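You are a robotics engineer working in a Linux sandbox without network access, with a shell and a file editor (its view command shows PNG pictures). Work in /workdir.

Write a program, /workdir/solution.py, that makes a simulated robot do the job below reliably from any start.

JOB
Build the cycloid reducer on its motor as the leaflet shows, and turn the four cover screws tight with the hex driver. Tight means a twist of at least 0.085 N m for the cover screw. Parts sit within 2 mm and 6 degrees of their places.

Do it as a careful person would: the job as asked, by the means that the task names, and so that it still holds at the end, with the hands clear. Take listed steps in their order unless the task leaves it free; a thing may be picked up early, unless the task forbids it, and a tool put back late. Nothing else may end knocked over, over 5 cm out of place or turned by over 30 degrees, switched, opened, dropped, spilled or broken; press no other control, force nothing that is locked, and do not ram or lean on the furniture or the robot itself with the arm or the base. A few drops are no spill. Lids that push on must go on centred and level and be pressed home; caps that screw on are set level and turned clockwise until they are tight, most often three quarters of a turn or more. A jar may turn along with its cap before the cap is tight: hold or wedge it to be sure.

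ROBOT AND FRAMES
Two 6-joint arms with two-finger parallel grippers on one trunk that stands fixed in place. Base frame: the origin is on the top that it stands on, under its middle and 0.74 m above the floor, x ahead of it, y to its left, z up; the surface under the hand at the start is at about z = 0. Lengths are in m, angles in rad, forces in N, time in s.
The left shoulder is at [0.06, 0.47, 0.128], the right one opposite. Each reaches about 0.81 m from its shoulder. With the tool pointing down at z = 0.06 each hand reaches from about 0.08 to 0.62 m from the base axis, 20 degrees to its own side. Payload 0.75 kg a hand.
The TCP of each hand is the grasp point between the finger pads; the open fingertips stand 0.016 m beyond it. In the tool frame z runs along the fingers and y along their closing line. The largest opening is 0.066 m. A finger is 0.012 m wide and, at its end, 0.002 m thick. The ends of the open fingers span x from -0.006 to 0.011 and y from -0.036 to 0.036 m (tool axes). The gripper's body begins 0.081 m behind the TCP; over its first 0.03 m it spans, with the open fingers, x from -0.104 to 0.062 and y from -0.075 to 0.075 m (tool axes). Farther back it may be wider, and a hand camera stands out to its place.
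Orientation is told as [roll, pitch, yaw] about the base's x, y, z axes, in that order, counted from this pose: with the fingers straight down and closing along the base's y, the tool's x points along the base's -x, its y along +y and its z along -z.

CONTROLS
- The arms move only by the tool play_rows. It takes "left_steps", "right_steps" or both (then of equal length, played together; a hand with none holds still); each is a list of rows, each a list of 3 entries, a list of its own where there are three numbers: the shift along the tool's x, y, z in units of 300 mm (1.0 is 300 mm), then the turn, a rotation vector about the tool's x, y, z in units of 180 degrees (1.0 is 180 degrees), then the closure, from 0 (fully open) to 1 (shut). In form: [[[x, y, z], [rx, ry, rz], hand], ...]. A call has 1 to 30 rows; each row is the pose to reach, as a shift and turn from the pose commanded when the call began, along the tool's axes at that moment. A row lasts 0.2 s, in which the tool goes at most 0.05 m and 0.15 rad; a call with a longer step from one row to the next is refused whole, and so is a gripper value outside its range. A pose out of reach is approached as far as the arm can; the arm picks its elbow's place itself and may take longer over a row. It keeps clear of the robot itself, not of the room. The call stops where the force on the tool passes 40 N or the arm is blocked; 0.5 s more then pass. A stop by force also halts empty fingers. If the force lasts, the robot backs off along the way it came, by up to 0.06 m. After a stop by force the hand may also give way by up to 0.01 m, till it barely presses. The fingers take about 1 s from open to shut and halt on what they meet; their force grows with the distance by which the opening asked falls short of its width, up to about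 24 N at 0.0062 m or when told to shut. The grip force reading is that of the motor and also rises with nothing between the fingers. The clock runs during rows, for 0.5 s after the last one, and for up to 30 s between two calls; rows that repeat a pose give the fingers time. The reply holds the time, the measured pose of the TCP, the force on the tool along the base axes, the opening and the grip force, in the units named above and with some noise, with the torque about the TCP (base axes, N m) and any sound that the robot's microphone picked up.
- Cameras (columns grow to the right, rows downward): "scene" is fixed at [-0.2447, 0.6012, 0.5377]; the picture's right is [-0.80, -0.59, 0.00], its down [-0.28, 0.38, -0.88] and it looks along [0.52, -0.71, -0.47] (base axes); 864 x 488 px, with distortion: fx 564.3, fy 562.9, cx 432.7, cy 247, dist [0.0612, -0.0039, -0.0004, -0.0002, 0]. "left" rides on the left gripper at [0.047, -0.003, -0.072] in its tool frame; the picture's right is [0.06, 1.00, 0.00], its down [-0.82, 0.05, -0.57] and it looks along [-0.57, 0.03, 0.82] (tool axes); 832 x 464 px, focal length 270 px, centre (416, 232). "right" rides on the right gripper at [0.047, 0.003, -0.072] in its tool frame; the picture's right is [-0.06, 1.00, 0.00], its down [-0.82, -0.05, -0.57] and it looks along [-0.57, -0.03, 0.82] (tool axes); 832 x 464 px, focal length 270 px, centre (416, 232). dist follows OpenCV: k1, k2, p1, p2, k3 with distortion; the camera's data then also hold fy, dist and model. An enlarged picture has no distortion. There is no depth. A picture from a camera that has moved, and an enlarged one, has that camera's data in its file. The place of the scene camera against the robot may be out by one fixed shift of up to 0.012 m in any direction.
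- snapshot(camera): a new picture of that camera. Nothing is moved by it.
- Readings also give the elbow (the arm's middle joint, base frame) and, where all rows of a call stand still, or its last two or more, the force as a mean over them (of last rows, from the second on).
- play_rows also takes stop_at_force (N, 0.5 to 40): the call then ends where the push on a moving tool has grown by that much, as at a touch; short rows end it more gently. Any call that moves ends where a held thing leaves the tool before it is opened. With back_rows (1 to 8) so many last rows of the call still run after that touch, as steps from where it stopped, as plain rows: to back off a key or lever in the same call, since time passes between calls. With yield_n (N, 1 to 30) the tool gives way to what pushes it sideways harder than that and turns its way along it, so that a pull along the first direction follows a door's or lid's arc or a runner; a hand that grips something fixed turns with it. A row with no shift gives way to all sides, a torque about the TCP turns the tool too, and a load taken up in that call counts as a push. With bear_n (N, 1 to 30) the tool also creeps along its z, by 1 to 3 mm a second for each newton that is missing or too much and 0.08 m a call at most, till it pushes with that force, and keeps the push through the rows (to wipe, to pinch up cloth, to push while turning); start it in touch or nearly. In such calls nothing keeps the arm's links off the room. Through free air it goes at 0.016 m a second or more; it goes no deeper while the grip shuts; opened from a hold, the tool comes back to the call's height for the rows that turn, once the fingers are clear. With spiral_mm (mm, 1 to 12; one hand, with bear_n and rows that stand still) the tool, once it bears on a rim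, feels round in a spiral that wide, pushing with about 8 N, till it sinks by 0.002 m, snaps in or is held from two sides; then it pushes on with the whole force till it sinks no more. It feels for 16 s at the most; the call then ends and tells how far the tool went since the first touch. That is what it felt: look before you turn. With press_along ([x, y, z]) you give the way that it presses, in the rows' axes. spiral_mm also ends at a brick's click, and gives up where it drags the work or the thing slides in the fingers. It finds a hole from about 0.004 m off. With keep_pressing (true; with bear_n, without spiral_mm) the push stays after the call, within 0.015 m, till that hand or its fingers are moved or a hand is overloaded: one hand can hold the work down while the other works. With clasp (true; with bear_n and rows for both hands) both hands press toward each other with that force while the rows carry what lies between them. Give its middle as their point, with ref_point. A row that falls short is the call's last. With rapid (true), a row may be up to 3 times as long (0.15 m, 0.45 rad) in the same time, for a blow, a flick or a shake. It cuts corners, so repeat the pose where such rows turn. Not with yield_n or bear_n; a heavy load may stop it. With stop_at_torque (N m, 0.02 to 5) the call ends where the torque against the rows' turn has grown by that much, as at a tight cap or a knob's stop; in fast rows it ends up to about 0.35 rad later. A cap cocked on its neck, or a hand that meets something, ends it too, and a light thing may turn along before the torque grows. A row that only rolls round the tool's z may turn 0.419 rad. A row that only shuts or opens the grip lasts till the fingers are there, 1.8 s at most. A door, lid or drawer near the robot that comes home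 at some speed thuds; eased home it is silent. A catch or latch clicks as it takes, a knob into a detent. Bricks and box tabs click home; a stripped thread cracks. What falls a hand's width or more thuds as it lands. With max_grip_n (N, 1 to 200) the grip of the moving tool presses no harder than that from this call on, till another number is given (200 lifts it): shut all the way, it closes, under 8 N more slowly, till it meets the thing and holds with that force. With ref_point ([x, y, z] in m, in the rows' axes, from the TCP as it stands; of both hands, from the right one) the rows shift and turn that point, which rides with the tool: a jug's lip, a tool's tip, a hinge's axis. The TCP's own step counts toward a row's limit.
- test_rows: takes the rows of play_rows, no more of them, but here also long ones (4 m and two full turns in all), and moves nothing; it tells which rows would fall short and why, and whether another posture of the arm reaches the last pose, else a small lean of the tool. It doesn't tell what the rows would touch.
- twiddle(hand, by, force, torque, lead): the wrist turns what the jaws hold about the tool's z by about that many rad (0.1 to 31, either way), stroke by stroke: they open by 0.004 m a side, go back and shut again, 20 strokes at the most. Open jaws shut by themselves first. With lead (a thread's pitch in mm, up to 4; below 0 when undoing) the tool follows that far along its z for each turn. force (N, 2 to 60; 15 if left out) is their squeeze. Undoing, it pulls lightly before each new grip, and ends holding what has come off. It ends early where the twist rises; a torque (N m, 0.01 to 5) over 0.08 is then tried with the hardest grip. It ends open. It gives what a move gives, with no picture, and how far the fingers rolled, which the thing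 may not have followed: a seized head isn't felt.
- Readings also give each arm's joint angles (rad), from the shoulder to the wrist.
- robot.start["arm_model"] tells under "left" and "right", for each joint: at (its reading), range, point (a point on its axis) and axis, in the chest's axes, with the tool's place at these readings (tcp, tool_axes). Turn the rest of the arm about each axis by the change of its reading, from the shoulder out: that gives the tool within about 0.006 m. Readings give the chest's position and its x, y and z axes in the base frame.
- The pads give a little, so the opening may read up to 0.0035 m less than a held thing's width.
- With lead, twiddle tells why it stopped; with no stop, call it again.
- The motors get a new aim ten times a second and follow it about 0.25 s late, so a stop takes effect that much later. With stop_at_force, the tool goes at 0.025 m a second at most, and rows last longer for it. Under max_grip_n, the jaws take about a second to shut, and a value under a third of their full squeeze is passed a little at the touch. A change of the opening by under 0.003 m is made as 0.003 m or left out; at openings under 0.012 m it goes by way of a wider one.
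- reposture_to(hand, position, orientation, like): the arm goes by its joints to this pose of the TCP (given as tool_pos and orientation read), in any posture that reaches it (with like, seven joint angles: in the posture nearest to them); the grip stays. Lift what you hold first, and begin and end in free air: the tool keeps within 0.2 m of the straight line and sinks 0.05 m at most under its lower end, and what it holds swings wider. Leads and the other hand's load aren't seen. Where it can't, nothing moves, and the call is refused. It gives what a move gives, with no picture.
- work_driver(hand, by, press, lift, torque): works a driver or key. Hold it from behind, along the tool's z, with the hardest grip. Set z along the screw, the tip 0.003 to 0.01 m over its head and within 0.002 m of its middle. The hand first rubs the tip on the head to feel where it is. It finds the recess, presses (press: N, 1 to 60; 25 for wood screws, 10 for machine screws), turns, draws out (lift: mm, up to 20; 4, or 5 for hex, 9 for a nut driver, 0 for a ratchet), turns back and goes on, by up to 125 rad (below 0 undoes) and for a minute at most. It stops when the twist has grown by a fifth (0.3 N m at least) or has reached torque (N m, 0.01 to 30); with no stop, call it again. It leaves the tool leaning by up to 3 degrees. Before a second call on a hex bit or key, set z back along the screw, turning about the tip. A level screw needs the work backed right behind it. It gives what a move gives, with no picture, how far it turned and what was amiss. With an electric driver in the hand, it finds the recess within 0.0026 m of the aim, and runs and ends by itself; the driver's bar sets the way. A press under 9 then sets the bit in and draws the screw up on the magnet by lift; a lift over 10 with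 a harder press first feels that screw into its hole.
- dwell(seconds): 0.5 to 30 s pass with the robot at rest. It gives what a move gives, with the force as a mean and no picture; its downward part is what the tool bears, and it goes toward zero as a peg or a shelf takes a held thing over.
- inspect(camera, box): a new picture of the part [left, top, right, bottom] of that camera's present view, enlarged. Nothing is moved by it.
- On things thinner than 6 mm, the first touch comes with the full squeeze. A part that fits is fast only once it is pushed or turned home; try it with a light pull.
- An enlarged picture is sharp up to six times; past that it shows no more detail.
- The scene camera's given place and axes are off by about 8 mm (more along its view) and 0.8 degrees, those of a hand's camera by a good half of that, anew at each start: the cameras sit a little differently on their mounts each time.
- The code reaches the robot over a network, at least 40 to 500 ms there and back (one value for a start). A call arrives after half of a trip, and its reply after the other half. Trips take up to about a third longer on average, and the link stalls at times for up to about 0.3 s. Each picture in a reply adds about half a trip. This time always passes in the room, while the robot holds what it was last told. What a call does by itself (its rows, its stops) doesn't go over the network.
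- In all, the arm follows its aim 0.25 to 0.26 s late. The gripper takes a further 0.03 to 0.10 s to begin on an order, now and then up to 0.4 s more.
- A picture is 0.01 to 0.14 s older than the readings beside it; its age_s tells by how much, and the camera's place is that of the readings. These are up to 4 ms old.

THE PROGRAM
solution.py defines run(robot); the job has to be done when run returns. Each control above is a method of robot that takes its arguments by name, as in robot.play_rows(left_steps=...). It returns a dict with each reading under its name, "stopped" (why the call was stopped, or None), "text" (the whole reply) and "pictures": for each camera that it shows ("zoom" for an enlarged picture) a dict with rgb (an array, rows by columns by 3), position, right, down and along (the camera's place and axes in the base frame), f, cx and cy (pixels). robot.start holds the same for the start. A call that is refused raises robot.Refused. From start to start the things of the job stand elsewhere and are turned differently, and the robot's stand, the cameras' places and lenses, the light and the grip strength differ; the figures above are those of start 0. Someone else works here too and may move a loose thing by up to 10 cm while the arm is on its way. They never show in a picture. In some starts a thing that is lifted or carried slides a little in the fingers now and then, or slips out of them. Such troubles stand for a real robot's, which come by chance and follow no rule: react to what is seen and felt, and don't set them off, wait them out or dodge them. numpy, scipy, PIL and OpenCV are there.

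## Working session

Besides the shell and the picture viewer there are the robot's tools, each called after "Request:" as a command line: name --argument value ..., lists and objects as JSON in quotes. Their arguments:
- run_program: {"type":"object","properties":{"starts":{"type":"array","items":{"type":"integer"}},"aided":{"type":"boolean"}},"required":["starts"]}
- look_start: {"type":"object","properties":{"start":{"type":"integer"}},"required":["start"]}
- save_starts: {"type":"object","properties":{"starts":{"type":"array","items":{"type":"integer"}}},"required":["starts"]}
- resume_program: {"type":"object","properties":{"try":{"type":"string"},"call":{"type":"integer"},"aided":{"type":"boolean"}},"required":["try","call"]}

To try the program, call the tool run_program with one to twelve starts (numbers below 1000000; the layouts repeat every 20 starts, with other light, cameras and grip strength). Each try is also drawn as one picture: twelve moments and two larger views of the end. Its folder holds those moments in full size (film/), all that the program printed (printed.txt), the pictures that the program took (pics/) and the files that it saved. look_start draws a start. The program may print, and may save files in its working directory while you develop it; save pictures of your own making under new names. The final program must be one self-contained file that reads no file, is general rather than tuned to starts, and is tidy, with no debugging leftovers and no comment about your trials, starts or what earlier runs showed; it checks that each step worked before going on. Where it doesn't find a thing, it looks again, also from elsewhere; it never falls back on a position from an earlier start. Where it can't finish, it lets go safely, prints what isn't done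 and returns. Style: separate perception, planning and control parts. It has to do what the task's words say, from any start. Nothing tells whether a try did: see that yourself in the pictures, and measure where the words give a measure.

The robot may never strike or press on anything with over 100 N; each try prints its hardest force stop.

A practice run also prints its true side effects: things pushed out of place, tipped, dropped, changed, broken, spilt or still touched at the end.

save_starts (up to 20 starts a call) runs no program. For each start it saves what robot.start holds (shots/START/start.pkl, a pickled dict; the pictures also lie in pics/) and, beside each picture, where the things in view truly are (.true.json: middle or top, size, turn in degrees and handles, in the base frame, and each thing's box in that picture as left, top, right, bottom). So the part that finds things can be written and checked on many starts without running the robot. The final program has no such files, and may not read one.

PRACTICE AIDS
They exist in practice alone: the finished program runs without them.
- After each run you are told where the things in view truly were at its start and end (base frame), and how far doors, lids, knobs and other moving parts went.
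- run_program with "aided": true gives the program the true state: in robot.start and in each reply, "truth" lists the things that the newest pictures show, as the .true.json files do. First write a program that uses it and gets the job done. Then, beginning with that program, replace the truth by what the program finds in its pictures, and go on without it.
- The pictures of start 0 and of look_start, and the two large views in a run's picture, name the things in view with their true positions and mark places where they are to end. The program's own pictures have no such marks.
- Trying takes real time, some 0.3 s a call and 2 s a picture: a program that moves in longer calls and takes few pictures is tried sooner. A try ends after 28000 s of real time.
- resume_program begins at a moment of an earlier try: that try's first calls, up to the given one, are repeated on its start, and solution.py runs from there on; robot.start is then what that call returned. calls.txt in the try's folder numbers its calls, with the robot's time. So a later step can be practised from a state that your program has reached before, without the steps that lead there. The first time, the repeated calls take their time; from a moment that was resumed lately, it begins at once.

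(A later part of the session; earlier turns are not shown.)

```bash
cd /workdir && cat src/z_run.py && cat dev.py
```

```text
# ======================================================================================
# The job
# ======================================================================================


class Job:
    def __init__(self, robot):
        self.robot, self.cell = robot, Cell(robot)
        self.scene, self.scout = self.cell.scene, Scout(self.cell)
        self.fitter = Fitter(self.cell, self.scout)
        self.driver = Driver(self.cell, self.scout, self.fitter)
        self.unsure, self.cam_true = False, False

    def persist(self, step, tries):
        """Runs a step; after trouble it backs off and tries again."""
        for _ in range(tries):
            try:
                return step()
            except (Trouble, self.robot.Refused) as trouble:
                print("Trying again, since", trouble)
                with contextlib.suppress(Trouble, self.robot.Refused):
                    self.back_off()
        raise Trouble("too many tries")

    def back_off(self):
        """Remembers where it went wrong, and lifts the hand off whatever it touches."""
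        arm, self.unsure = self.cell.active, True
        self.cell.setbacks.append((arm, arm.hand))
        if arm.load and arm.opening < 0.6 * arm.load.kind.width:
            self.scene.things.remove(arm.load)
            arm.load = None
        if not arm.load:
            arm.grip(max(arm.opening, FULL_OPENING * (1 - arm.closure)) + PLAY * (arm.closure == 1))
        if arm.hand[2, 3] < 0.25:
            arm.rise(HOVER)

    def empty_hands(self):
        for arm in self.cell.arms:
            if arm is self.driver.arm:
                self.driver.stow()
            elif arm.load:
                plan = self.cell.planner(arm.load).put_away(arm)
                if plan.arm is None:
                    raise Trouble("no place to set the %s down" % arm.load.kind.name)
                self.fitter.set_down(arm, plan.target)

    def fit_next(self, kind):
        self.empty_hands()
        if self.unsure or not self.scene.loose(kind):
            self.scene.find_parts(self.scout.views(self.scout.survey()))
            self.unsure = False
        if not self.scene.loose(kind):
            raise Trouble("no %s is to be seen" % kind.name)
        self.fitter.fit(self.scene.next_seat(kind))

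    def fit_all(self, kind):
        while len(self.scene.seated(kind)) < kind.count:
            self.cell.setbacks.clear()
            self.persist(lambda: self.fit_next(kind), 10)

    def tighten_all(self):
        """Tightens the screws crosswise."""
        screws = self.scene.seated(SCREW)
        screws = [screw for screw in screws[::2] + screws[1::2] if not screw.tight]
        while screws:
            self.cell.setbacks.clear()
            self.persist(lambda: self.driver.tighten(screws), 5)
            screws.pop(0)

    def build(self):
        self.persist(self.scout.get_bearings, 3)
        for kind in PARTS:
            self.fit_all(kind)
            if kind is DISC and not self.scene.seated(FLANGE):
                with contextlib.suppress(Trouble):
                    self.persist(self.fitter.true_cam, 2)
                    self.cam_true = True
        self.tighten_all()

    def leave(self):
        self.empty_hands()
        for arm in sorted(self.cell.arms, key=lambda arm: arm is not self.cell.active):
            self.cell.park(arm)

    def undone(self):
        missing = ["%d of %d %s not fitted" % (kind.count - len(self.scene.seated(kind)), kind.count, kind.name)
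                   for kind in PARTS if len(self.scene.seated(kind)) < kind.count]
        slack = SCREW.count - sum(screw.tight for screw in self.scene.seated(SCREW))
        return (missing + ["%d screws not tight" % slack] * (slack > 0) + ["the cam not set true"] * (not self.cam_true)
                + ["the %s still in the hand" % arm.load.kind.name for arm in self.cell.arms if arm.load])


def run(robot):
    job = Job(robot)
    with contextlib.suppress(Trouble):
        job.build()
    with contextlib.suppress(Trouble):
        job.persist(job.leave, 4)
    print("Not done: " + "; ".join(job.undone()) if job.undone() else "The reducer is built and its screws are tight.")
"""dev harness: logs, overlays, resumable state"""
import os,sys,pickle,time,traceback,copy
import sol
from sol import *
from s3 import NAMES
np.set_printoptions(linewidth=200,suppress=True,precision=1)
def mmdeg(t): return np.round(np.asarray(t)*[1000,1000,1000,57.3,57.3,57.3],1)
G=dict(calls=0,t=0,truth=[],n=0,depth=0,t0=time.time(),reply=None,trouble=0)
def log(*a):
    if G.get('quiet') and a[0]=='sink': return
    with open('log.txt','a') as f: print('[%d %.0fs]'%(G['calls'],G['t'])+' '*G['depth'],*a,file=f)
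class Spy:
    def __init__(s,r): s.r=r;s.start=r.start;s.Refused=r.Refused
    def __getattr__(s,k):
        if k.startswith('__'): raise AttributeError(k)
        def f(**kw):
            if time.time()-G['t0']>G.get('max_real',4000): raise SystemExit_()
            G['calls']+=1;r=getattr(s.r,k)(**kw);G['t']=r.get('time',G['t'])
            if 'truth' in r and r.get('pictures'): G['truth']=r['truth']
            if 'left_force' in r: G['reply']=r
            x=[l for l in r['text'].split('\n') if l and not l.startswith(('stops so far','time','left_','right_','chest','left joints','right joints'))]
            if x and k!='inspect': log('TEXT',k,' | '.join(x)[:300])
            return r
        return f
def overlay(view,shape,T,im=None,col=(255,0,255),r=12):
    im=view.rgb[...,::-1].copy() if im is None else im
    cs,_=cv2.findContours(view.blocked,cv2.RETR_LIST,cv2.CHAIN_APPROX_SIMPLE);cv2.drawContours(im,cs,-1,(0,160,255),1)
    _,px,_=visible_edges(view,shape,T)
    for u in px: cv2.circle(im,tuple(np.round((u-0.5)*16).astype(int).tolist()),r,col,-1,cv2.LINE_AA,4)
    return im
def vstate(s):
    d={k:v for k,v in s.__dict__.items() if k not in('colours','_blurred','rgb','blocked')}
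    d['jpg']=cv2.imencode('.jpg',s.rgb,[1,97,cv2.IMWRITE_JPEG_SAMPLING_FACTOR,cv2.IMWRITE_JPEG_SAMPLING_FACTOR_444])[1];d['png']=cv2.imencode('.png',s.blocked)[1];return d
def vload(s,d):
    s.__dict__.update(d);s.rgb=cv2.imdecode(s.__dict__.pop('jpg'),1);s.blocked=cv2.imdecode(s.__dict__.pop('png'),0);s._blurred={}
View.__getstate__=vstate;View.__setstate__=vload
def kind_named(n): return getattr(sol,n.upper())
Kind.__reduce__=lambda s:(kind_named,(s.name,))
def terr(kind,T):
    c=apply(T,kind.middle);ts=[t for t in G['truth'] if NAMES.get(t['name'])==kind.name]
    if not ts: return ''
    t=min(ts,key=lambda t:norm(c-t['centre']));s='true-err %s'%((c-t['centre'])*1000)
    if kind.period and kind is not DRIVER: s+=' yaw %.1f'%(wrap(heading(T[:3,0])-(t['yaw']+{'cam':0,'cover':0}.get(kind.name,30))*DEG,kind.period)/DEG)
    return s+' tilt %s'%t['tilt']
nest=[0]
def spyfit(name,describe):
    old=getattr(sol,name)
    def f(*a,**kw):
        nest[0]+=1;t=time.process_time()
        try: r=old(*a,**kw)
        finally: nest[0]-=1
        if nest[0]==0:
            G['n']+=1;view,shape,guess,kind=describe(*a);os.makedirs('fits',exist_ok=True);fn='fits/%03d_%s%s'%(G['n'],name[4:],'_'+kind.name if kind else '')
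            cv2.imwrite(fn+'.jpg',overlay(view,shape,r.pose));pickle.dump((name,a,kw,r.pose,G['truth']),open(fn+'.pkl','wb'))
            c=kind.middle if kind else np.zeros(3)
            log(fn[5:],'%.2f/%d'%(r.share,r.count),mmdeg(difference(r.pose@pose(c),guess@pose(c))),terr(kind,r.pose) if kind else '','%.1fs'%(time.process_time()-t))
        return r
    setattr(sol,name,f)
def spy(cls,name,before=None,after=None):
    old=getattr(cls,name)
    def f(*a,**kw):
        if before: log(name,before(*a,**kw))
        G['depth']+=1
        try: r=old(*a,**kw)
        finally: G['depth']-=1
        if after: log(name,'->',after(r,*a,**kw))
        return r
    setattr(cls,name,f)
def force(A): return 'F%s'%G['reply'][A.side+'_force']
def lean(H): return 'lean %.0f'%(math.acos(min(1,-H[2,2]))/DEG)
def install():
    spyfit('fit_fingers',lambda v,h,o:(v,finger_shape(o),h,None))
    spyfit('fit_motor',lambda v,s,g,*r:(v,s,g,None))
    spyfit('fit_resting',lambda v,k,p,*a:(v,k.shape_at(p),p,k))
    spyfit('fit_fallen',lambda v,k,p,*a:(v,k.shape_at(p),p,k))
    spyfit('fit_placed',lambda v,k,p,*a:(v,k.shape_at(p),p,k))
    spyfit('fit_held',lambda v,k,h,g,*a:(v,held_screw_shape() if k is SCREW else k.shape,h@g,k))
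    spyfit('fit_assembly',lambda v,s,m,*a:(v,s,m,None))
    spyfit('fit_seated',lambda v,k,s,*a:(v,head_shape() if k is SCREW else k.shape,s,k))
    spy(Arm,'sink',after=lambda r,A,H,h:'%s trim %s'%(mmdeg(difference(A.hand,shifted(H,h*UP))),A.trim[:3]*1000))
    spy(Arm,'lower',after=lambda r,A,H,*a:'%s %s'%(mmdeg(difference(A.hand,H)),force(A)))
    spy(Arm,'circle',after=lambda r,A,H,*a:'%s %s %s'%(mmdeg(difference(A.hand,H)),force(A),a[1:]))
    spy(Arm,'push',after=lambda r,A,H,*a:'%s %s'%(mmdeg(difference(A.hand,H)),force(A)))
    spy(Fitter,'take',lambda s,A,t,g:'%s %s at %s %s cost %.1f'%(A.side,t.kind.name,np.round(t.middle*1000),lean(t.pose@g.hand),g.cost),lambda r,s,A,*a:'w %.1f'%(A.opening*1000))
    spy(Fitter,'set_down',lambda s,A,T:T[:3,3]*1000)
    spy(Fitter,'insert',lambda s,A,*a:'%s %s'%(A.side,lean(A.hand)))
    spy(Fitter,'press_home',lambda s,t,*a:'',lambda r,*a:r.side)
    spy(Fitter,'fit',lambda s,seat:'===== %s %d'%(seat.kind.name,len(s.scene.seated(seat.kind))))
    spy(Scene,'find_parts',after=lambda r,s,v:'%s'%{k.name:len(s.loose(k)) for k in PARTS if s.loose(k)})
    spy(Scene,'find_fixtures',after=lambda r,s,v:'%s %s'%(r,{k:(np.round(p[:2,3]*1000).tolist(),round(heading(p[:3,0])/DEG)) for k,p in s.fixtures.items()}))
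    def tz(top): return [t['foot_top_z'][1] for t in G['truth'] if t['name']=='cover screw' and norm(np.array(t['centre'][:2])-top[:2])<.018]
    def ty(top): return [t['yaw'] for t in G['truth'] if t['name']=='cover screw' and norm(np.array(t['centre'][:2])-top[:2])<.018]
    def hd(s): return mmdeg(pose_twist(inverse(s.first_hold)@s.arm.held))
    oldpo=Driver.poise
    def poise(s,p,y):
        G['quiet']=1
        try: oldpo(s,p,y)
        finally: G['quiet']=0
        G['poised']=s.tip-p
    Driver.poise=poise
    oldpk=Driver.set_bit
    def set_bit(s,k):
        top=k.top;m=s.aim.shift;y0=k.yaw;r=oldpk(s,k)
        log('peck yaw %.0f (%s) aim %s poised %s tip %s %s left %.1f T %s held %s %s hy %.0f'%(y0/DEG,[round(wrap(y0-(y+30)*DEG,SIXTH)/DEG) for y in ty(top)],m[:2]*1000,G['poised'][:2]*1000,(s.tip-top)*1000,'in' if r else 'OUT',k.left*1000,tz(top),hd(s),tq(s.arm),heading(s.arm.hand[:3,1])/DEG));return r
    Driver.set_bit=set_bit
    def tq(A): return 'Q%.2f'%G['reply'][A.side+'_torque'][2]
    oldre=Driver.resists
    def resists(s):
        r=oldre(s);G.setdefault('steps',[]).append('%.2f%s'%(s.arm.twist,'!'*bool(r)));return r
    Driver.resists=resists
    spy(Driver,'turn',after=lambda r,s,k,e:'%.0f tip %s %s %s'%(e/DEG,(s.tip-k.top)*1000,('STOP yaw %.0f turned %.0f'%(k.yaw/DEG,k.turned/DEG))*r,' '.join(G.pop('steps',[]))))
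    spy(Aim,'learn',lambda s,sh,e:'' if 0 else '%s %s'%(s.shift[:2]*1000,sh[:2]*1000)) if G.get('aims') else 0
    spy(Driver,'sight',after=lambda r,s,sc,y:'left %.1f T %s'%(r.left*1000,tz(r.top)))
    spy(Driver,'enter_stand',lambda s,m,y:'seen-rest %s'%((m-apply(s.scene.tool.pose,STAND_DEPTH*UP))*1000),lambda r,s,m,y:'shift %s tip %s hy %.0f'%((r-m)*1000,(s.tip-m)*1000,heading(s.arm.hand[:3,1])/DEG))
    spyfit('fit_hole',lambda v,m,r:(v,Shape(0.3).ring(3.4,0),pose(m),None))
    oldct=sol.cam_twist
    def cam_twist(v,seat):
        r=oldct(v,seat);G['n']+=1;fn='fits/%03d_camtwist'%G['n'];P=seat@pose(rotation=rot_z(r))
        cv2.imwrite(fn+'.jpg',overlay(v,CAM.shape,P));pickle.dump(('cam_twist',(v,seat),{},P,G['truth']),open(fn+'.pkl','wb'))
        log(fn[5:],'%.1f'%(r/DEG),'true',[wrap(t['yaw']+90,360) for t in G['truth'] if NAMES.get(t['name'])=='cam']);return r
    sol.cam_twist=cam_twist
    spy(Driver,'stow',lambda s:'')
    spy(Driver,'draw_out',lambda s,k:'',lambda r,s,k:'tip %s %s'%((s.tip-k.top)*1000,force(s.arm)))
    spy(Driver,'tighten',lambda s,sc:'===== %d left'%len(sc))
    old=Job.back_off
    def back_off(s):
        G['trouble']+=1;log('TROUBLE',repr(sys.exc_info()[1]));
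        if G['trouble']>G.get('max_trouble',99): raise SystemExit_()
        return old(s)
    Job.back_off=back_off
    oldp=Job.persist
    def persist(s,step,tries):
        r=s.robot;s.robot=None
        for A in s.cell.arms: A.robot=None
        pickle.dump((s,G['n']),open('state_%d.pkl'%G['calls'],'wb'));s.robot=r
        for A in s.cell.arms: A.robot=r
        if G.get('until') and G['until'](s): raise SystemExit_()
        return oldp(s,step,tries)
    Job.persist=persist
class SystemExit_(Exception): pass
def go(robot,state=None,body=None,**kw):
    G.update(kw,t0=time.time());install();robot=Spy(robot)
    try:
        if state is None: body(Job(robot)) if body else sol.run(robot)
        else:
            job,G['n']=pickle.load(open(state,'rb'));job.robot=robot
            for A in job.cell.arms: A.robot=robot
            job.driver.__dict__={**Driver(job.cell,job.scout,job.fitter).__dict__,**job.driver.__dict__}
            job.__dict__.setdefault('cam_true',True);Thing.doubts=0;Arm.lens_shift=np.zeros(3)
            G['calls']=int(state.split('_')[-1][:-4])
            if body: body(job)
            else:
                Scout.get_bearings=lambda s:None;Job.__new__=lambda c,*a:job if a else object.__new__(c);Job.__init__=lambda s,r:None
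                sol.run(robot)
    except SystemExit_: print('stopped by dev')
    except Exception: log(traceback.format_exc());print(traceback.format_exc()[-600:])
    print('calls',G['calls'],'sim %.0f'%G['t'],'real %.0f'%(time.time()-G['t0']),'troubles',G['trouble'])
```

```bash
cd /workdir && cat src/a_math.py src/f_arm.py
```

```text
import collections
import contextlib
import functools
import math

import cv2
import numpy as np
from scipy.ndimage import gaussian_filter, gaussian_filter1d
from scipy.spatial.transform import Rotation
from scipy.stats import theilslopes

# ======================================================================================
# Geometry.  A pose is a 4 x 4 matrix; lengths are in m and angles in rad.
# ======================================================================================

MM = 0.001
DEG = math.pi / 180
UP = np.array([0.0, 0.0, 1.0])
FINGERS_DOWN = np.diag([-1.0, 1.0, -1.0])
PAD = np.array([3.0, 0, 14.0]) * MM
HANDLE_PAD = np.array([2.0, 0, 4.0]) * MM
YAWS = np.arange(24) * 15 * DEG


def rot(vector):
    return cv2.Rodrigues(np.asarray(vector, float))[0]


def rot_vector(matrix):
    return Rotation.from_matrix(matrix).as_rotvec()


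def rot_y(angle):
    c, s = math.cos(angle), math.sin(angle)
    return np.array([[c, 0, s], [0, 1, 0], [-s, 0, c]])


def rot_z(angle):
    c, s = math.cos(angle), math.sin(angle)
    return np.array([[c, -s, 0], [s, c, 0], [0, 0, 1]])


def pose(position=(0, 0, 0), rotation=None):
    matrix = np.eye(4)
    matrix[:3, 3] = position
    if rotation is not None:
        matrix[:3, :3] = rotation
    return matrix


def inverse(matrix):
    return pose(-matrix[:3, :3].T @ matrix[:3, 3], matrix[:3, :3].T)


def apply(matrix, points):
    return np.asarray(points, float) @ matrix[:3, :3].T + matrix[:3, 3]


def shifted(matrix, shift):
    return pose(matrix[:3, 3] + shift, matrix[:3, :3])


def turned(matrix, centre, turn):
    """The pose turned about a point by a rotation vector."""
    return pose(centre - rot(turn) @ centre, rot(turn)) @ matrix


def twist_pose(twist):
    return pose(twist[:3], rot(twist[3:]))


def pose_twist(matrix):
    return np.r_[matrix[:3, 3], rot_vector(matrix[:3, :3])]


def difference(goal, start):
    """Shift and turn from one pose to another, along the axes of the frame they are given in."""
    return np.r_[goal[:3, 3] - start[:3, 3], rot_vector(goal[:3, :3] @ start[:3, :3].T)]


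def between(start, goal, share):
    step = difference(goal, start) * share
    return pose(start[:3, 3] + step[:3], rot(step[3:]) @ start[:3, :3])


def norm(vector):
    return float(np.linalg.norm(vector))


def unit(vector):
    return np.asarray(vector, float) / max(norm(vector), 1e-12)


def wrap(angle, period=2 * math.pi):
    return (angle + period / 2) % period - period / 2


def heading(vector):
    return math.atan2(vector[1], vector[0])


def level(angle):
    return np.array([math.cos(angle), math.sin(angle), 0.0])


def angle_between(a, b):
    return math.atan2(norm(np.cross(a, b)), float(np.dot(a, b)))


def turn_onto(a, b):
    """The smallest rotation that takes direction a to direction b."""
    return rot(unit(np.cross(a, b)) * angle_between(a, b))


def hand_rotation(yaw, pitch=0.0):
    """Fingers down, leaning by pitch about their closing line, then turned by yaw."""
    return rot_z(yaw) @ rot_y(pitch) @ FINGERS_DOWN


# ======================================================================================
# Control: one arm with its hand and camera
# ======================================================================================


class Trouble(Exception):
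    """A step did not go as planned."""


class Stopped(Trouble):
    """The robot ended a move early."""


class Arm:
    """Moves one arm.  Poses are those of the real fingers; aim is the pose last commanded, as it is read.

    load is the thing in the fingers and held its pose in the hand's frame.
    last_free is the last pose to which the hand was lowered without being held up.
    The place that comes with a picture is off from the readings by lens_shift, which is fixed in the base frame.
    """

    def __init__(self, robot, side):
        self.robot, self.side, self.chain = robot, side, Chain(side)
        self.note(robot.start)
        self.aim, self.sought, self.aim_known = self.chain.command(self.angles), self.angles, False
        self.closure, self.trim = 0.0, np.zeros(6)
        self.lens = View(robot.start["pictures"][side])
        seat = np.array([47.5, -2.85 * self.chain.outward, -71.6]) * MM
        self.lens_shift = self.lens.camera[:3, 3] - apply(self.reading, seat)
        self.mount = self.given_mount = inverse(self.reading) @ shifted(self.lens.camera, -self.lens_shift)
        self.load, self.held, self.last_free, self.parked = None, None, None, False

    def note(self, reply):
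        turn = Rotation.from_euler("xyz", reply[self.side + "_orientation"]).as_matrix() @ FINGERS_DOWN
        self.opening, self.twist = reply[self.side + "_grip_width"], reply[self.side + "_torque"][2]
        self.angles = np.delete(reply[self.side + "_joint angles"], 2)
        self.read(pose(reply[self.side + "_tool_pos"], turn))
        return reply

    def read(self, reading):
        angles = self.chain.angles(reading)
        self.reading, self.angles = reading, self.angles if angles is None else angles

    @property
    def hand(self):
        return self.chain.true_hand(self.angles)

    def posture(self, hand):
        angles = self.chain.reach(hand)
        if angles is None:
            raise Trouble("a pose is beyond the %s arm's reach" % self.side)
        return angles

    def play(self, aims, **options):
        """Commands these poses, in rows that are short enough."""
        rows = []
        for last, aim in zip([self.aim] + aims, aims):
            step = difference(aim, last)
            count = math.ceil(max(norm(step[:3]) / 0.048, norm(step[3:]) / 0.145, 1))
            rows += [between(last, aim, (k + 1) / count) for k in range(count)]
        while rows:
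            twists = []
            while rows and len(twists) < 30 and (not twists or norm(twists[-1][3:]) < 2.6):
                last = rows.pop(0)
                twists.append(pose_twist(inverse(self.aim) @ last))
            steps = [[(twist[:3] / 0.3).tolist(), (twist[3:] / math.pi).tolist(), self.closure] for twist in twists]
            reply = self.note(self.robot.play_rows(**{self.side + "_steps": steps}, **options))
            self.aim = last
            if reply["stopped"] or "out of reach" in reply["text"]:
                self.aim = self.reading if "now the measured" in reply["text"] else self.chain.command(self.angles)
                self.sought, self.aim_known = self.angles, False
                raise Stopped(reply["stopped"] or "the %s arm fell short" % self.side)

    def move(self, postures, press=0.0, point=(0, 0, 0), **options):
        """Goes through these joint angles row by row, making up for the joints' sag and friction."""
        aims = [self.chain.command(angles, np.clip((angles - earlier) / 0.002, -1, 1), force, point)
                for angles, earlier, force in zip(postures, [self.sought] * 3 + postures, press * np.ones(len(postures)))]
        self.sought, self.parked = postures[-1], False
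        self.play([pose(aim[:3, 3] + self.trim[:3], rot(self.trim[3:]) @ aim[:3, :3]) for aim in aims], **options)

    def renew_aim(self):
        """Orders the present pose outright, so that the commanded pose is known."""
        aim = self.chain.command(self.angles)
        turn = Rotation.from_matrix(aim[:3, :3] @ FINGERS_DOWN).as_euler("xyz")
        self.note(self.robot.reposture_to(hand=self.side, position=aim[:3, 3].tolist(), orientation=turn.tolist(),
                                          like=np.insert(self.angles, 2, 0).tolist()))
        self.aim, self.aim_known, self.sought = aim, True, self.angles

    def travel(self, obstacles, goal):
        """Goes to these joint angles round the obstacles."""
        if not self.aim_known:
            self.renew_aim()
        load = apply(self.held, self.load.kind.points) if self.load else None
        corners = plan_route(obstacles, self.chain, self.angles, goal, self.opening, load)
        if corners is None:
            raise Trouble("no clear way for the %s arm" % self.side)
        postures = [self.angles]
        for corner in corners:
            postures += row_steps(self.chain, postures[-1], corner) + [corner]
        self.sought, self.trim = self.angles, np.zeros(6)
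        self.move(postures)

    def glide(self, hand, step=0.008, **options):
        """Goes straight to a pose, by at most this shift a row."""
        start = self.chain.true_hand(self.sought)
        way = difference(hand, start)
        count = math.ceil(max(norm(way[:3]) / step, norm(way[3:]) / 0.1, 1) - 1e-6)
        self.move([self.posture(between(start, hand, (k + 1) / count)) for k in range(count)], **options)

    def rise(self, height):
        """Goes straight up, and toward the shoulder where the arm is too short for that."""
        self.glide(self.chain.true_hand(raised(self.chain, self.sought, height)))

    def sink(self, hand, height):
        """Comes down to this height over a pose by stages, and at each makes up for what the joints are off."""
        for extra, gain in ((0.009, 0.8), (0.004, 0.5), (0.0, 0.35)):
            goal = shifted(hand, (height + extra) * UP)
            self.sought = self.angles
            self.glide(goal, 0.003)
            self.trim += gain * difference(goal, self.hand)

    def height_over(self, hand):
        return self.hand[2, 3] - hand[2, 3]

    def lower(self, hand, beyond=0.0, step=0.003):
        """Goes down to a pose, or that much beyond, or till it meets something; gives the height that is left."""
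        height = min(self.chain.true_hand(self.sought)[2, 3] - hand[2, 3], self.height_over(hand) + 0.001)
        self.last_free = self.hand
        while True:
            height, before = max(height - step, -beyond), self.height_over(hand)
            self.glide(shifted(hand, height * UP), 0.001)
            left = self.height_over(hand)
            moved = before - left > 0.4 * step
            if moved:
                self.last_free = self.hand
            if height == -beyond or left - height > (step + 0.002 if moved else max(1.1 * step, 0.0026)):
                return left

    def circle(self, hand, point, radius, force):
        """Circles over a pose, at the present height, while this point of the hand presses straight down."""
        middle = shifted(hand, (self.height_over(hand) - 0.001) * UP)
        sizes = np.r_[np.linspace(0.3, 1, 6), np.ones(6), np.linspace(1, 0, 8)]
        self.move([self.posture(shifted(middle, size * radius * level(0.8 * k))) for k, size in enumerate(sizes)],
                  force, point)
        return self.height_over(hand)

    def push(self, hand, point, most):
        """Presses this point of the hand down toward a pose, the harder the less it gives."""
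        force = 8
        with contextlib.suppress(Stopped):
            while force <= most:
                before = self.height_over(hand)
                self.glide(shifted(hand, max(before - 0.003, 0) * UP), 0.001, press=force, point=point)
                force += 4 if before - self.height_over(hand) < 0.0015 else 0

    def grip(self, opening):
        closure = float(np.clip(1 - opening / FULL_OPENING, 0, 1))
        if closure != self.closure:
            self.closure = closure
            self.play([self.aim])

    def picture(self, box):
        view = View(self.robot.inspect(camera=self.side, box=[float(edge) for edge in box])["pictures"]["zoom"])
        self.read(shifted(view.camera, -self.lens_shift) @ inverse(self.given_mount))
        view.camera = self.hand @ self.mount
        block_fingers(view, self.hand, self.opening)
        return view

    def look(self, point, radius):
        """An enlarged picture of what lies within radius of this point."""
        local = apply(inverse(self.hand @ self.mount), point)
        size = np.array([self.lens.width, self.lens.height])
        half = size / 2 / np.clip(size[1] / 2 * local[2] ** 2 / norm(local) / radius / self.lens.f, 1, 6)
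        middle = np.clip(self.lens.pixels(local), half, size - half)
        return self.picture([*(middle - half), *(middle + half)])

    def find_mount(self):
        """Finds the camera's seat on the hand from where it sees the open fingertips."""
        view = self.picture([187, 20, 645, 275.4])
        fit = fit_fingers(view, self.hand, self.opening)
        if fit.share > 0.8:
            self.mount = inverse(fit.pose) @ view.camera
        return fit.share > 0.8
```

```bash
cd /workdir && cat src/h_fit.py src/i_drive.py
```

```text
# ======================================================================================
# Control: taking, setting down and fitting
# ======================================================================================


class Fitter:
    """Moves things with the fingers."""

    def __init__(self, cell, scout):
        self.cell, self.scene, self.scout = cell, cell.scene, scout

    def take(self, arm, thing, grasp):
        kind, opening = thing.kind, grasp.width + PLAY
        clear = apply(thing.pose, kind.points)[:, 2].max() - apply(thing.pose @ grasp.hand, TIP_CORNERS)[:, 2].min() + 0.003
        hover = max(HOVER, clear + 0.014)
        arm.grip(opening)
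        self.cell.go(arm, arm.posture(shifted(thing.pose @ grasp.hand, hover * UP)))
        fit = fit_resting(arm.look(thing.middle, kind.size + 0.008), kind, thing.pose, 0.005)
        if fit.share < (0.35 if kind is DRIVER else 0.5):
            raise Trouble("the %s is not under the fingers" % kind.name)
        thing.pose = fit.pose
        hand = thing.pose @ grasp.hand
        arm.sink(hand, clear)
        if arm.lower(hand, 0.001 if kind is SCREW else 0.0) > 0.004:
            raise Trouble("the fingers met something above the %s" % kind.name)
        held = inverse(arm.hand) @ thing.pose
        arm.grip(0)
        if not -0.0035 < arm.opening - grasp.width < 0.0025:
            raise Trouble("the fingers missed the %s" % kind.name)
        arm.load, arm.held = thing, shifted(held, (0, inverse(grasp.hand)[1, 3] - held[1, 3], 0))
        if kind is BEARING and thing.on_motor:  # caught askew, it would lift the flange: turn it level first
            righted = turned(thing.pose, thing.middle, rot_vector(turn_onto(thing.pose[:3, 2], UP)))
            arm.glide(shifted(righted, 0.007 * UP) @ inverse(arm.held), 0.001)
        arm.rise(hover)

    def release(self, arm):
        """Eases the push, lets the load go where it is, and draws back."""
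        sought = arm.chain.true_hand(arm.sought)
        arm.glide(shifted(sought, max(arm.hand[2, 3] - sought[2, 3] - 0.0007, 0) * UP))
        thing, arm.load = arm.load, None
        thing.pose = arm.hand @ arm.held
        arm.grip(arm.opening + PLAY)
        tips = apply(arm.hand, TIP_CORNERS)[:, 2].min()
        arm.rise(max(HOVER, apply(thing.pose, thing.kind.points)[:, 2].max() - tips + 0.015))

    def set_down(self, arm, target):
        """Sets the load down on the bench in this pose."""
        thing, hand = arm.load, target @ inverse(arm.held)
        self.cell.go(arm, arm.posture(shifted(hand, HOVER * UP)))
        arm.sink(hand, 0.006)
        arm.lower(hand, 0.002)
        self.release(arm)
        thing.pose = target

    @staticmethod
    def coax(arm, hand, slack):
        """Lowers the load to this pose of the hand, circling where it catches; tells whether it got there."""
        if arm.load.kind is SCREW:
            return arm.lower(hand, 0.001, 0.002) <= slack
        efforts, left, tries = ((0.0025, 5), (0.003, 8)), arm.lower(hand), 0
        while left > slack and tries < len(efforts):
            before, left, tries = left, arm.circle(hand, arm.held[:3, 3], *efforts[tries]), tries + 1
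            if before - left > 0.002:
                left, tries = arm.lower(hand), 0
        return left <= slack

    def insert(self, arm, seat, place):
        """Lowers the load to its place on the motor, trying round about where it does not go in; gives its pose."""
        aim, holds = Aim(0.7 * MM), []
        for _ in range(12):
            self.scout.check_hold(arm)
            holds.append(arm.held)
            if seat.kind is SCREW and angle_between(holds[0][:3, 2], arm.held[:3, 2]) > 7 * DEG:
                raise Trouble("the screw has turned in the fingers")
            target = (self.scout.sight_hole if seat.kind is SCREW else self.scout.sight)(arm, place)
            hand = shifted(target, aim.shift) @ inverse(arm.held)
            arm.sink(hand, seat.entry + 0.003)
            if self.coax(arm, hand, seat.slack):
                return target
            aim.learn(apply(arm.last_free, arm.held[:3, 3]) - target[:3, 3], False)
            arm.glide(shifted(hand, seat.rise * UP))
        raise Trouble("the %s does not go in" % seat.kind.name)

    @staticmethod
    def centre_ring(arm, hand):
        """Circles with the bearing on the end of its shaft till it is past the chamfer."""
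        for radius, force in ((0.002, 5), (0.003, 7), (0.0035, 9)):
            if arm.circle(hand, arm.held[:3, 3], radius, force) < 0.026:
                break

    def press_home(self, thing, seat):
        """Pushes a ring down its shaft with both fingertips, one on its high side; gives the arm that did it."""
        slant = thing.pose[:3, 2] * (1, 1, 0)
        targets = [(20 * abs(slant @ target[:3, 0]), target) for target in (seat @ turn for turn in thing.kind.turns())]
        plan = self.cell.planner(thing).press(targets, 0.032)
        if plan.arm is None:
            raise Trouble("no arm can press the %s" % thing.kind.name)
        arm, left = plan.arm, apply(thing.pose, thing.kind.points)[:, 2].max() - thing.kind.height - seat[2, 3]
        self.cell.go(arm, arm.posture(shifted(plan.target @ plan.grasp.hand, (left + HOVER) * UP)))
        arm.grip(plan.grasp.width)
        hand = self.scout.sight(arm, inverse(self.scene.fixtures["motor"]) @ plan.target) @ plan.grasp.hand
        arm.sink(hand, left + 0.004)
        arm.lower(hand)
        arm.push(hand, TIP_CORNERS.mean(0), 32)
        arm.glide(shifted(hand, (arm.height_over(hand) + HOVER) * UP), 0.005)
        return arm

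    def true_cam(self):
        """Looks whether the disc has turned the cam on its shaft, and nudges the disc sideways till it is true."""
        disc, seat = self.scene.seated(DISC)[0], self.scene.fixtures["motor"] @ CAM_SEAT
        targets = [seat @ pose(-0.005 * UP, rot_z(turn)) for turn in (0, -0.4, 0.4)]
        plan = self.cell.planner(disc).press([(0.0, target) for target in targets], DISC.width + PLAY)
        if plan.arm is None:
            raise Trouble("no arm can reach the cam")
        arm, grasp = plan.arm, inverse(seat) @ plan.target @ plan.grasp.hand
        self.cell.go(arm, arm.posture(shifted(seat @ grasp, HOVER * UP)))
        arm.grip(plan.grasp.width)
        seat, reaches = self.scout.sight(arm, CAM_SEAT), {1: 0.0035, -1: 0.0035}
        hand = seat @ grasp
        for tries in range(16):
            twist = cam_twist(arm.look(apply(seat, CAM.height * UP), 0.015), seat)
            if abs(twist) < (2.5 + 0.12 * tries) * DEG:
                return arm.rise(HOVER)
            if not tries:
                arm.sink(hand, 0.008)
                arm.lower(hand)
            way = 1 if twist < 0 else -1
            reaches[way] += 0.0004
            arm.move([arm.posture(shifted(hand, way * share * reaches[way] * hand[:3, 1]))
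                      for share in (0.4, 0.7, 0.9, 1, 1, 1, 0.5, 0, 0)])
        raise Trouble("the cam does not turn")

    def settle(self, arm, thing, seat, target):
        """Looks at a part that was let go over its seat, pressing it if it is the bearing; True once it is home."""
        kind, motor = thing.kind, self.scene.fixtures["motor"]
        for _ in range(5):
            fit = fit_placed(arm.look(apply(target, kind.middle), kind.size + 0.012), kind, target, seat.slack)
            if fit.share < (0.6 if kind is SCREW else 0.4):
                if kind is SCREW:
                    thing.pose = kind.resting(apply(target, (COVER_TOP - seat.pose[2, 3]) * UP), 0, kind.tilts[0])
                return False
            thing.pose, off = fit.pose, inverse(target) @ fit.pose
            slant = angle_between(off[:3, 2], UP)
            if off[2, 3] < 0.0015 and slant < (7 if kind is SCREW else 5) * DEG:
                twist = heading(off[:3, 0]) if kind.period else 0.0
                thing.pose, thing.seated = motor @ seat.pose @ pose(rotation=rot_z(twist)), True
            if thing.seated or kind is not BEARING or slant > 12 * DEG:
                return thing.seated
            arm = self.press_home(thing, target)
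        raise Trouble("the bearing does not go down")

    def fetch(self, seat):
        """Takes up a part for this seat, by way of better places on the bench if need be; gives its target."""
        motor = self.scene.fixtures["motor"]
        target, rise = motor @ seat.pose, seat.rise
        plans = [(self.cell.planner(thing).direct(target, rise), thing) for thing in self.scene.loose(seat.kind)]
        plan, thing = min(plans, key=lambda pair: (not pair[1].on_motor, pair[0].cost))
        for _ in range(4):
            self.scout.observe(thing, plan.arm)
            plan, final = self.cell.planner(thing).plan(target, rise)
            if plan.arm is None:
                break
            self.take(plan.arm, thing, plan.grasp)
            if final:
                self.cell.go(plan.arm, plan.arm.posture(shifted(plan.target, rise * UP) @ inverse(plan.arm.held)))
                return plan.arm, inverse(motor) @ plan.target
            self.set_down(plan.arm, plan.target)
        raise Trouble("no way to bring the %s to its seat" % seat.kind.name)

    def fit(self, seat):
        """Brings a part to its seat, unless one turns out to be there already, and makes sure that it is home."""
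        for thing in self.scene.loose(seat.kind):
            if thing.on_motor:
                arm = self.scout.face(thing)
                if self.settle(arm, thing, seat, self.scout.sight(arm, seat.pose)):
                    return
        arm, place = self.fetch(seat)
        thing, target = arm.load, self.insert(arm, seat, place)
        if seat.kind is BEARING:
            self.centre_ring(arm, target @ inverse(arm.held))
        self.release(arm)
        if not self.settle(arm, thing, seat, target):
            raise Trouble("the %s is not on its seat" % seat.kind.name)

# ======================================================================================
# Control: driving the screws
# ======================================================================================

THREAD_PITCH = 1.0 * MM
SOCKET_DEPTH = 3.6 * MM
SOCKET_PLAY = 4 * DEG
LEAD_IN = 7 * DEG
TIGHT_TWIST = 0.24
STRAIGHTEN = 0.6


class Socket:
    """The socket in a screw's head: where its rim is, the yaw at which the bit fits, and how far it has yet to sink."""

    def __init__(self, top, yaw, left):
        self.top, self.yaw, self.left, self.turned = top, yaw, left, 0.0

    @property
    def nearly_down(self):
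        return self.left < 0.0017

    def follow(self, yaw):
        """Takes in that the screw was turned to this yaw."""
        sunk = (self.yaw - yaw) / (2 * math.pi) * THREAD_PITCH
        self.turned += self.yaw - yaw
        self.top, self.yaw, self.left = self.top - sunk * UP, yaw, self.left - sunk

    def wind_back(self, high):
        """Takes for its yaw the greatest one, up to high, at which the bit fits too."""
        self.yaw = high - (high - self.yaw) % SIXTH


class Driver:
    """Works the hex driver stroke by stroke.  first_hold is how it lay in the hand when it was taken.

    twists are the joint angles and the torques read so far while turning the present screw.
    """

    def __init__(self, cell, scout, fitter):
        self.cell, self.scene, self.scout, self.fitter = cell, cell.scene, scout, fitter
        self.first_hold, self.aim, self.twists = None, None, []

    @property
    def arm(self):
        return next((arm for arm in self.cell.arms if arm.load and arm.load.kind is DRIVER), None)

    @property
    def tip(self):
        return apply(self.arm.hand, self.arm.held[:3, 3])

    def hand_for(self, tip, yaw):
        return pose(tip, rot_z(yaw)) @ inverse(self.arm.held)

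    def slipped(self):
        moved = pose_twist(inverse(self.first_hold) @ self.arm.held)
        return norm(moved[3:]) > 8 * DEG or abs(moved[2]) > 0.007

    def span(self, screw):
        return stroke_span(self.scene.obstacles(self.scene.tool), self.arm.chain, self.arm.held, screw.top)

    def guide(self, top, stations, press=0.0, straighten=0.0, **options):
        """Takes the bit through stations, each a yaw and the height (mm) of its tip over a point.

        With straighten, the hand leans so as to undo that share of the driver's slip in the fingers.
        """
        arm = self.arm
        grasp = inverse(straightened(arm.held, self.first_hold, straighten))
        arm.move([arm.posture(pose(top + height * MM * UP, rot_z(yaw)) @ grasp) for yaw, height in stations],
                 press, arm.held[:3, 3], **options)

    def go_beside(self, point, yaw):
        """Brings the bit next to a point, so that the camera has a free view of it."""
        arm, hand = self.arm, self.hand_for(point, yaw)
        ahead = unit((point - apply(hand, arm.mount[:3, 3])) * (1, 1, 0))
        self.cell.go(arm, arm.posture(shifted(hand, 0.022 * UP - 0.03 * ahead + 0.014 * np.cross(UP, ahead))))
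        self.scout.check_hold(arm)

    def poise(self, point, yaw):
        """Brings the bit's tip exactly over a point, and close to it."""
        self.arm.sink(self.hand_for(point, yaw), 0.004)
        self.arm.sought = self.arm.angles

    def equip(self, screws):
        """Sees to it that an arm holds the driver in a way that suits the first of these screws."""
        if self.arm and (self.slipped() or not self.span(screws[0])):
            self.stow()
        if not self.arm:
            tool, heads = self.scene.tool, [screw.top for screw in screws]
            self.scout.observe(tool)
            plan = plan_driver(self.scene.obstacles(tool), self.cell.arms, tool.pose, heads, self.cell.setbacks)
            if plan.arm is None:
                raise Trouble("no way to bring the driver to the screw")
            self.first_hold = inverse(plan.grasp.hand)
            self.fitter.take(plan.arm, tool, plan.grasp)
            self.scout.check_hold(plan.arm)
            self.first_hold = plan.arm.held

    def enter_stand(self, mouth, yaw):
        """Sets the bit down on the stand till it finds the hole; gives where that is."""
        arm, aim = self.arm, Aim(0.55 * MM)
        self.cell.go(arm, arm.posture(self.hand_for(mouth + 0.016 * UP, yaw)))
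        for _ in range(20):
            shift = aim.shift
            self.poise(mouth + shift, yaw)
            self.guide(mouth + shift, [(yaw, z) for z in (3, 2, 1, 0, -1, -2, -3, -4, -5, -5)])
            if self.tip[2] < mouth[2] - 0.0025:
                return mouth + shift
            aim.learn((shift + self.tip - mouth) / 2, False)
            self.guide(mouth + shift, [(yaw, z) for z in (-1, 3, 7, 11, 16)])
            self.scout.check_hold(arm)
        raise Trouble("the bit does not find the hole in the stand")

    def stow(self):
        """Puts the driver back into its stand as it stood."""
        arm, tool = self.arm, self.scene.tool
        mouth, yaw = apply(tool.pose, STAND_DEPTH * UP), heading(tool.pose[:3, 0])
        self.go_beside(mouth, yaw)
        fit = fit_hole(arm.look(mouth, 0.02), mouth, 0.005)
        foot = self.enter_stand(fit.pose[:3, 3] if fit.share > 0.6 else mouth, yaw) - STAND_DEPTH * UP
        if arm.lower(self.hand_for(foot, yaw)) > 0.005:
            raise Trouble("the driver does not go down in its stand")
        self.fitter.release(arm)
        fit = fit_resting(arm.look(tool.middle, DRIVER.size + 0.012), DRIVER, pose(foot, rot_z(yaw)), 0.005, 0.3)
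        if fit.share < 0.35:
            raise Trouble("the driver is not to be seen in its stand")
        tool.pose = pose(foot, rot_z(heading(fit.pose[:3, 0])))

    def sight(self, screw, yaw):
        """Measures a screw's head from beside the driver."""
        arm, motor = self.arm, self.scene.fixtures["motor"]
        self.go_beside(screw.top, yaw)
        place = pose([*apply(inverse(motor), screw.top)[:2], TIGHT_HEIGHT])
        tight = self.scout.sight(arm, place)
        view = arm.look(screw.top, 0.02)
        fit = fit_seated(view, SCREW, tight, np.arange(0, 0.008, 0.0015))
        if fit.share < 0.6:
            raise Trouble("a screw's head is not to be seen")
        left = fit.pose[2, 3] - tight[2, 3]
        screw.pose = motor @ shifted(place, left * UP)
        return Socket(apply(fit.pose, SCREW.height * UP), heading(fit_socket(view, fit.pose).pose[:3, 0]), left)

    def set_bit(self, socket):
        """Presses the bit onto the head, turning it through the socket's play; True if it went in."""
        shift, yaw = self.aim.shift, socket.yaw
        self.poise(socket.top + shift, yaw + LEAD_IN)
        stations = [(yaw + LEAD_IN, z) for z in (3, 1, -1, -2, -2)] + [(yaw + a * DEG, -2) for a in (5, 3, 1, -1, -2)]
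        self.guide(socket.top + shift, stations, np.r_[0, 0, 0, 3, 7, [10] * 5])
        felt = self.tip - socket.top
        entered = felt[2] < -0.6 * SOCKET_DEPTH
        self.aim.learn((shift + felt) / 2, entered)
        if entered:
            socket.top = socket.top + 0.4 * (felt[2] + SOCKET_DEPTH) * UP
        else:
            socket.follow(yaw - SOCKET_PLAY)
        return entered

    def resists(self):
        """Whether the twist that is read now is well over those read before in like postures."""
        arm = self.arm
        self.twists.append((arm.angles, arm.twist))
        usual = np.median([twist for _, twist in self.twists]) + 0.1
        alike = [twist for angles, twist in self.twists if norm(angles - arm.angles) < 0.15]
        return arm.twist > min(usual, *alike) + TIGHT_TWIST

    def turn(self, socket, end):
        """Turns the screw clockwise, by short steps near the end of its thread; True as soon as it resists."""
        arm, start = self.arm, socket.yaw - 2 * DEG
        step, row = (0.27, 0.07) if socket.nearly_down else (6, 0.125)
        marks = np.linspace(start, end, math.ceil((start - end) / step) + 1)
        for high, low in zip(marks, marks[1:]):
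            stations = [(yaw, -2) for yaw in np.linspace(high, low, math.ceil((high - low) / row) + 1)[1:]]
            try:
                self.guide(socket.top + self.aim.shift, stations, 6, STRAIGHTEN, stop_at_torque=TIGHT_TWIST)
                resisted = self.resists()
            except Stopped as stop:
                if "torque" not in str(stop):
                    raise
                arm.renew_aim()
                resisted = True
            if resisted:
                socket.follow(low + wrap(heading((arm.hand @ arm.held)[:3, 0]) - low, 2 * math.pi) + 3 * SOCKET_PLAY)
                return True
            socket.follow(low + SOCKET_PLAY)
        return False

    def draw_out(self, socket):
        """Takes the twist off the bit and lifts it, waggling it the more, the longer it sticks in the socket."""
        waggle = list(zip((0, 0, 0, 1, 1, 0, -1, -1, 0, 1, 0), (-3, -3, -2, -1, 0, 1, 2, 3, 4, 5, 5)))
        for swing in np.array([2, 4, 6, 8, 10]) * DEG:
            self.guide(socket.top + self.aim.shift, [(socket.yaw + way * swing, z) for way, z in waggle])
            if self.tip[2] > socket.top[2] + 0.001:
                return self.arm.rise(0.011)
        raise Trouble("the bit sticks in a screw")

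    def return_stroke(self, socket, high):
        """Draws the bit out of the socket and takes it back to where the next stroke begins."""
        start = socket.yaw
        socket.wind_back(high)
        back = np.linspace(start, socket.yaw + LEAD_IN, math.ceil((socket.yaw - start) / 0.135) + 2)
        stations = [(start, z) for z in (-2, -2, 2, 6, 10, 14)] + [(yaw, 15) for yaw in back]
        self.guide(socket.top + self.aim.shift, stations, np.r_[4, np.zeros(len(stations) - 1)], STRAIGHTEN)
        if self.tip[2] < socket.top[2] + 0.005:
            self.draw_out(socket)

    def work(self, socket, low, high):
        """Makes strokes between these yaws for as long as that goes well; True once the screw resists."""
        arm, misses, resisted = self.arm, 0, False
        socket.wind_back(high)
        self.cell.go(arm, arm.posture(self.hand_for(socket.top + 0.016 * UP, socket.yaw + LEAD_IN)))
        while not resisted and misses < 2 and socket.left > -0.002 and not self.slipped():
            misses = 0 if self.set_bit(socket) else misses + 1
            resisted = not misses and self.turn(socket, low)
            if resisted:
                self.draw_out(socket)
            else:
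                self.return_stroke(socket, high)
            self.scout.check_hold(arm)
        return resisted

    def tighten(self, screws):
        """Turns the first of these screws till, with its head seen to be down, it resists from the outset."""
        screw, self.aim, self.twists = screws[0], Aim(0.8 * MM), []
        lowest, stalls = math.inf, 0
        while stalls < 8:
            self.equip(screws)
            span = self.span(screw)
            if not span:
                raise Trouble("no room to turn the driver")
            socket = self.sight(screw, span[1])
            lowest, stalls = (socket.left, 0) if socket.left < lowest - 0.0004 else (lowest, stalls + 1)
            down = socket.nearly_down
            if self.work(socket, *span) and down and socket.turned < 40 * DEG:
                screw.tight = True
                return
        raise Trouble("a screw does not get tight")
```

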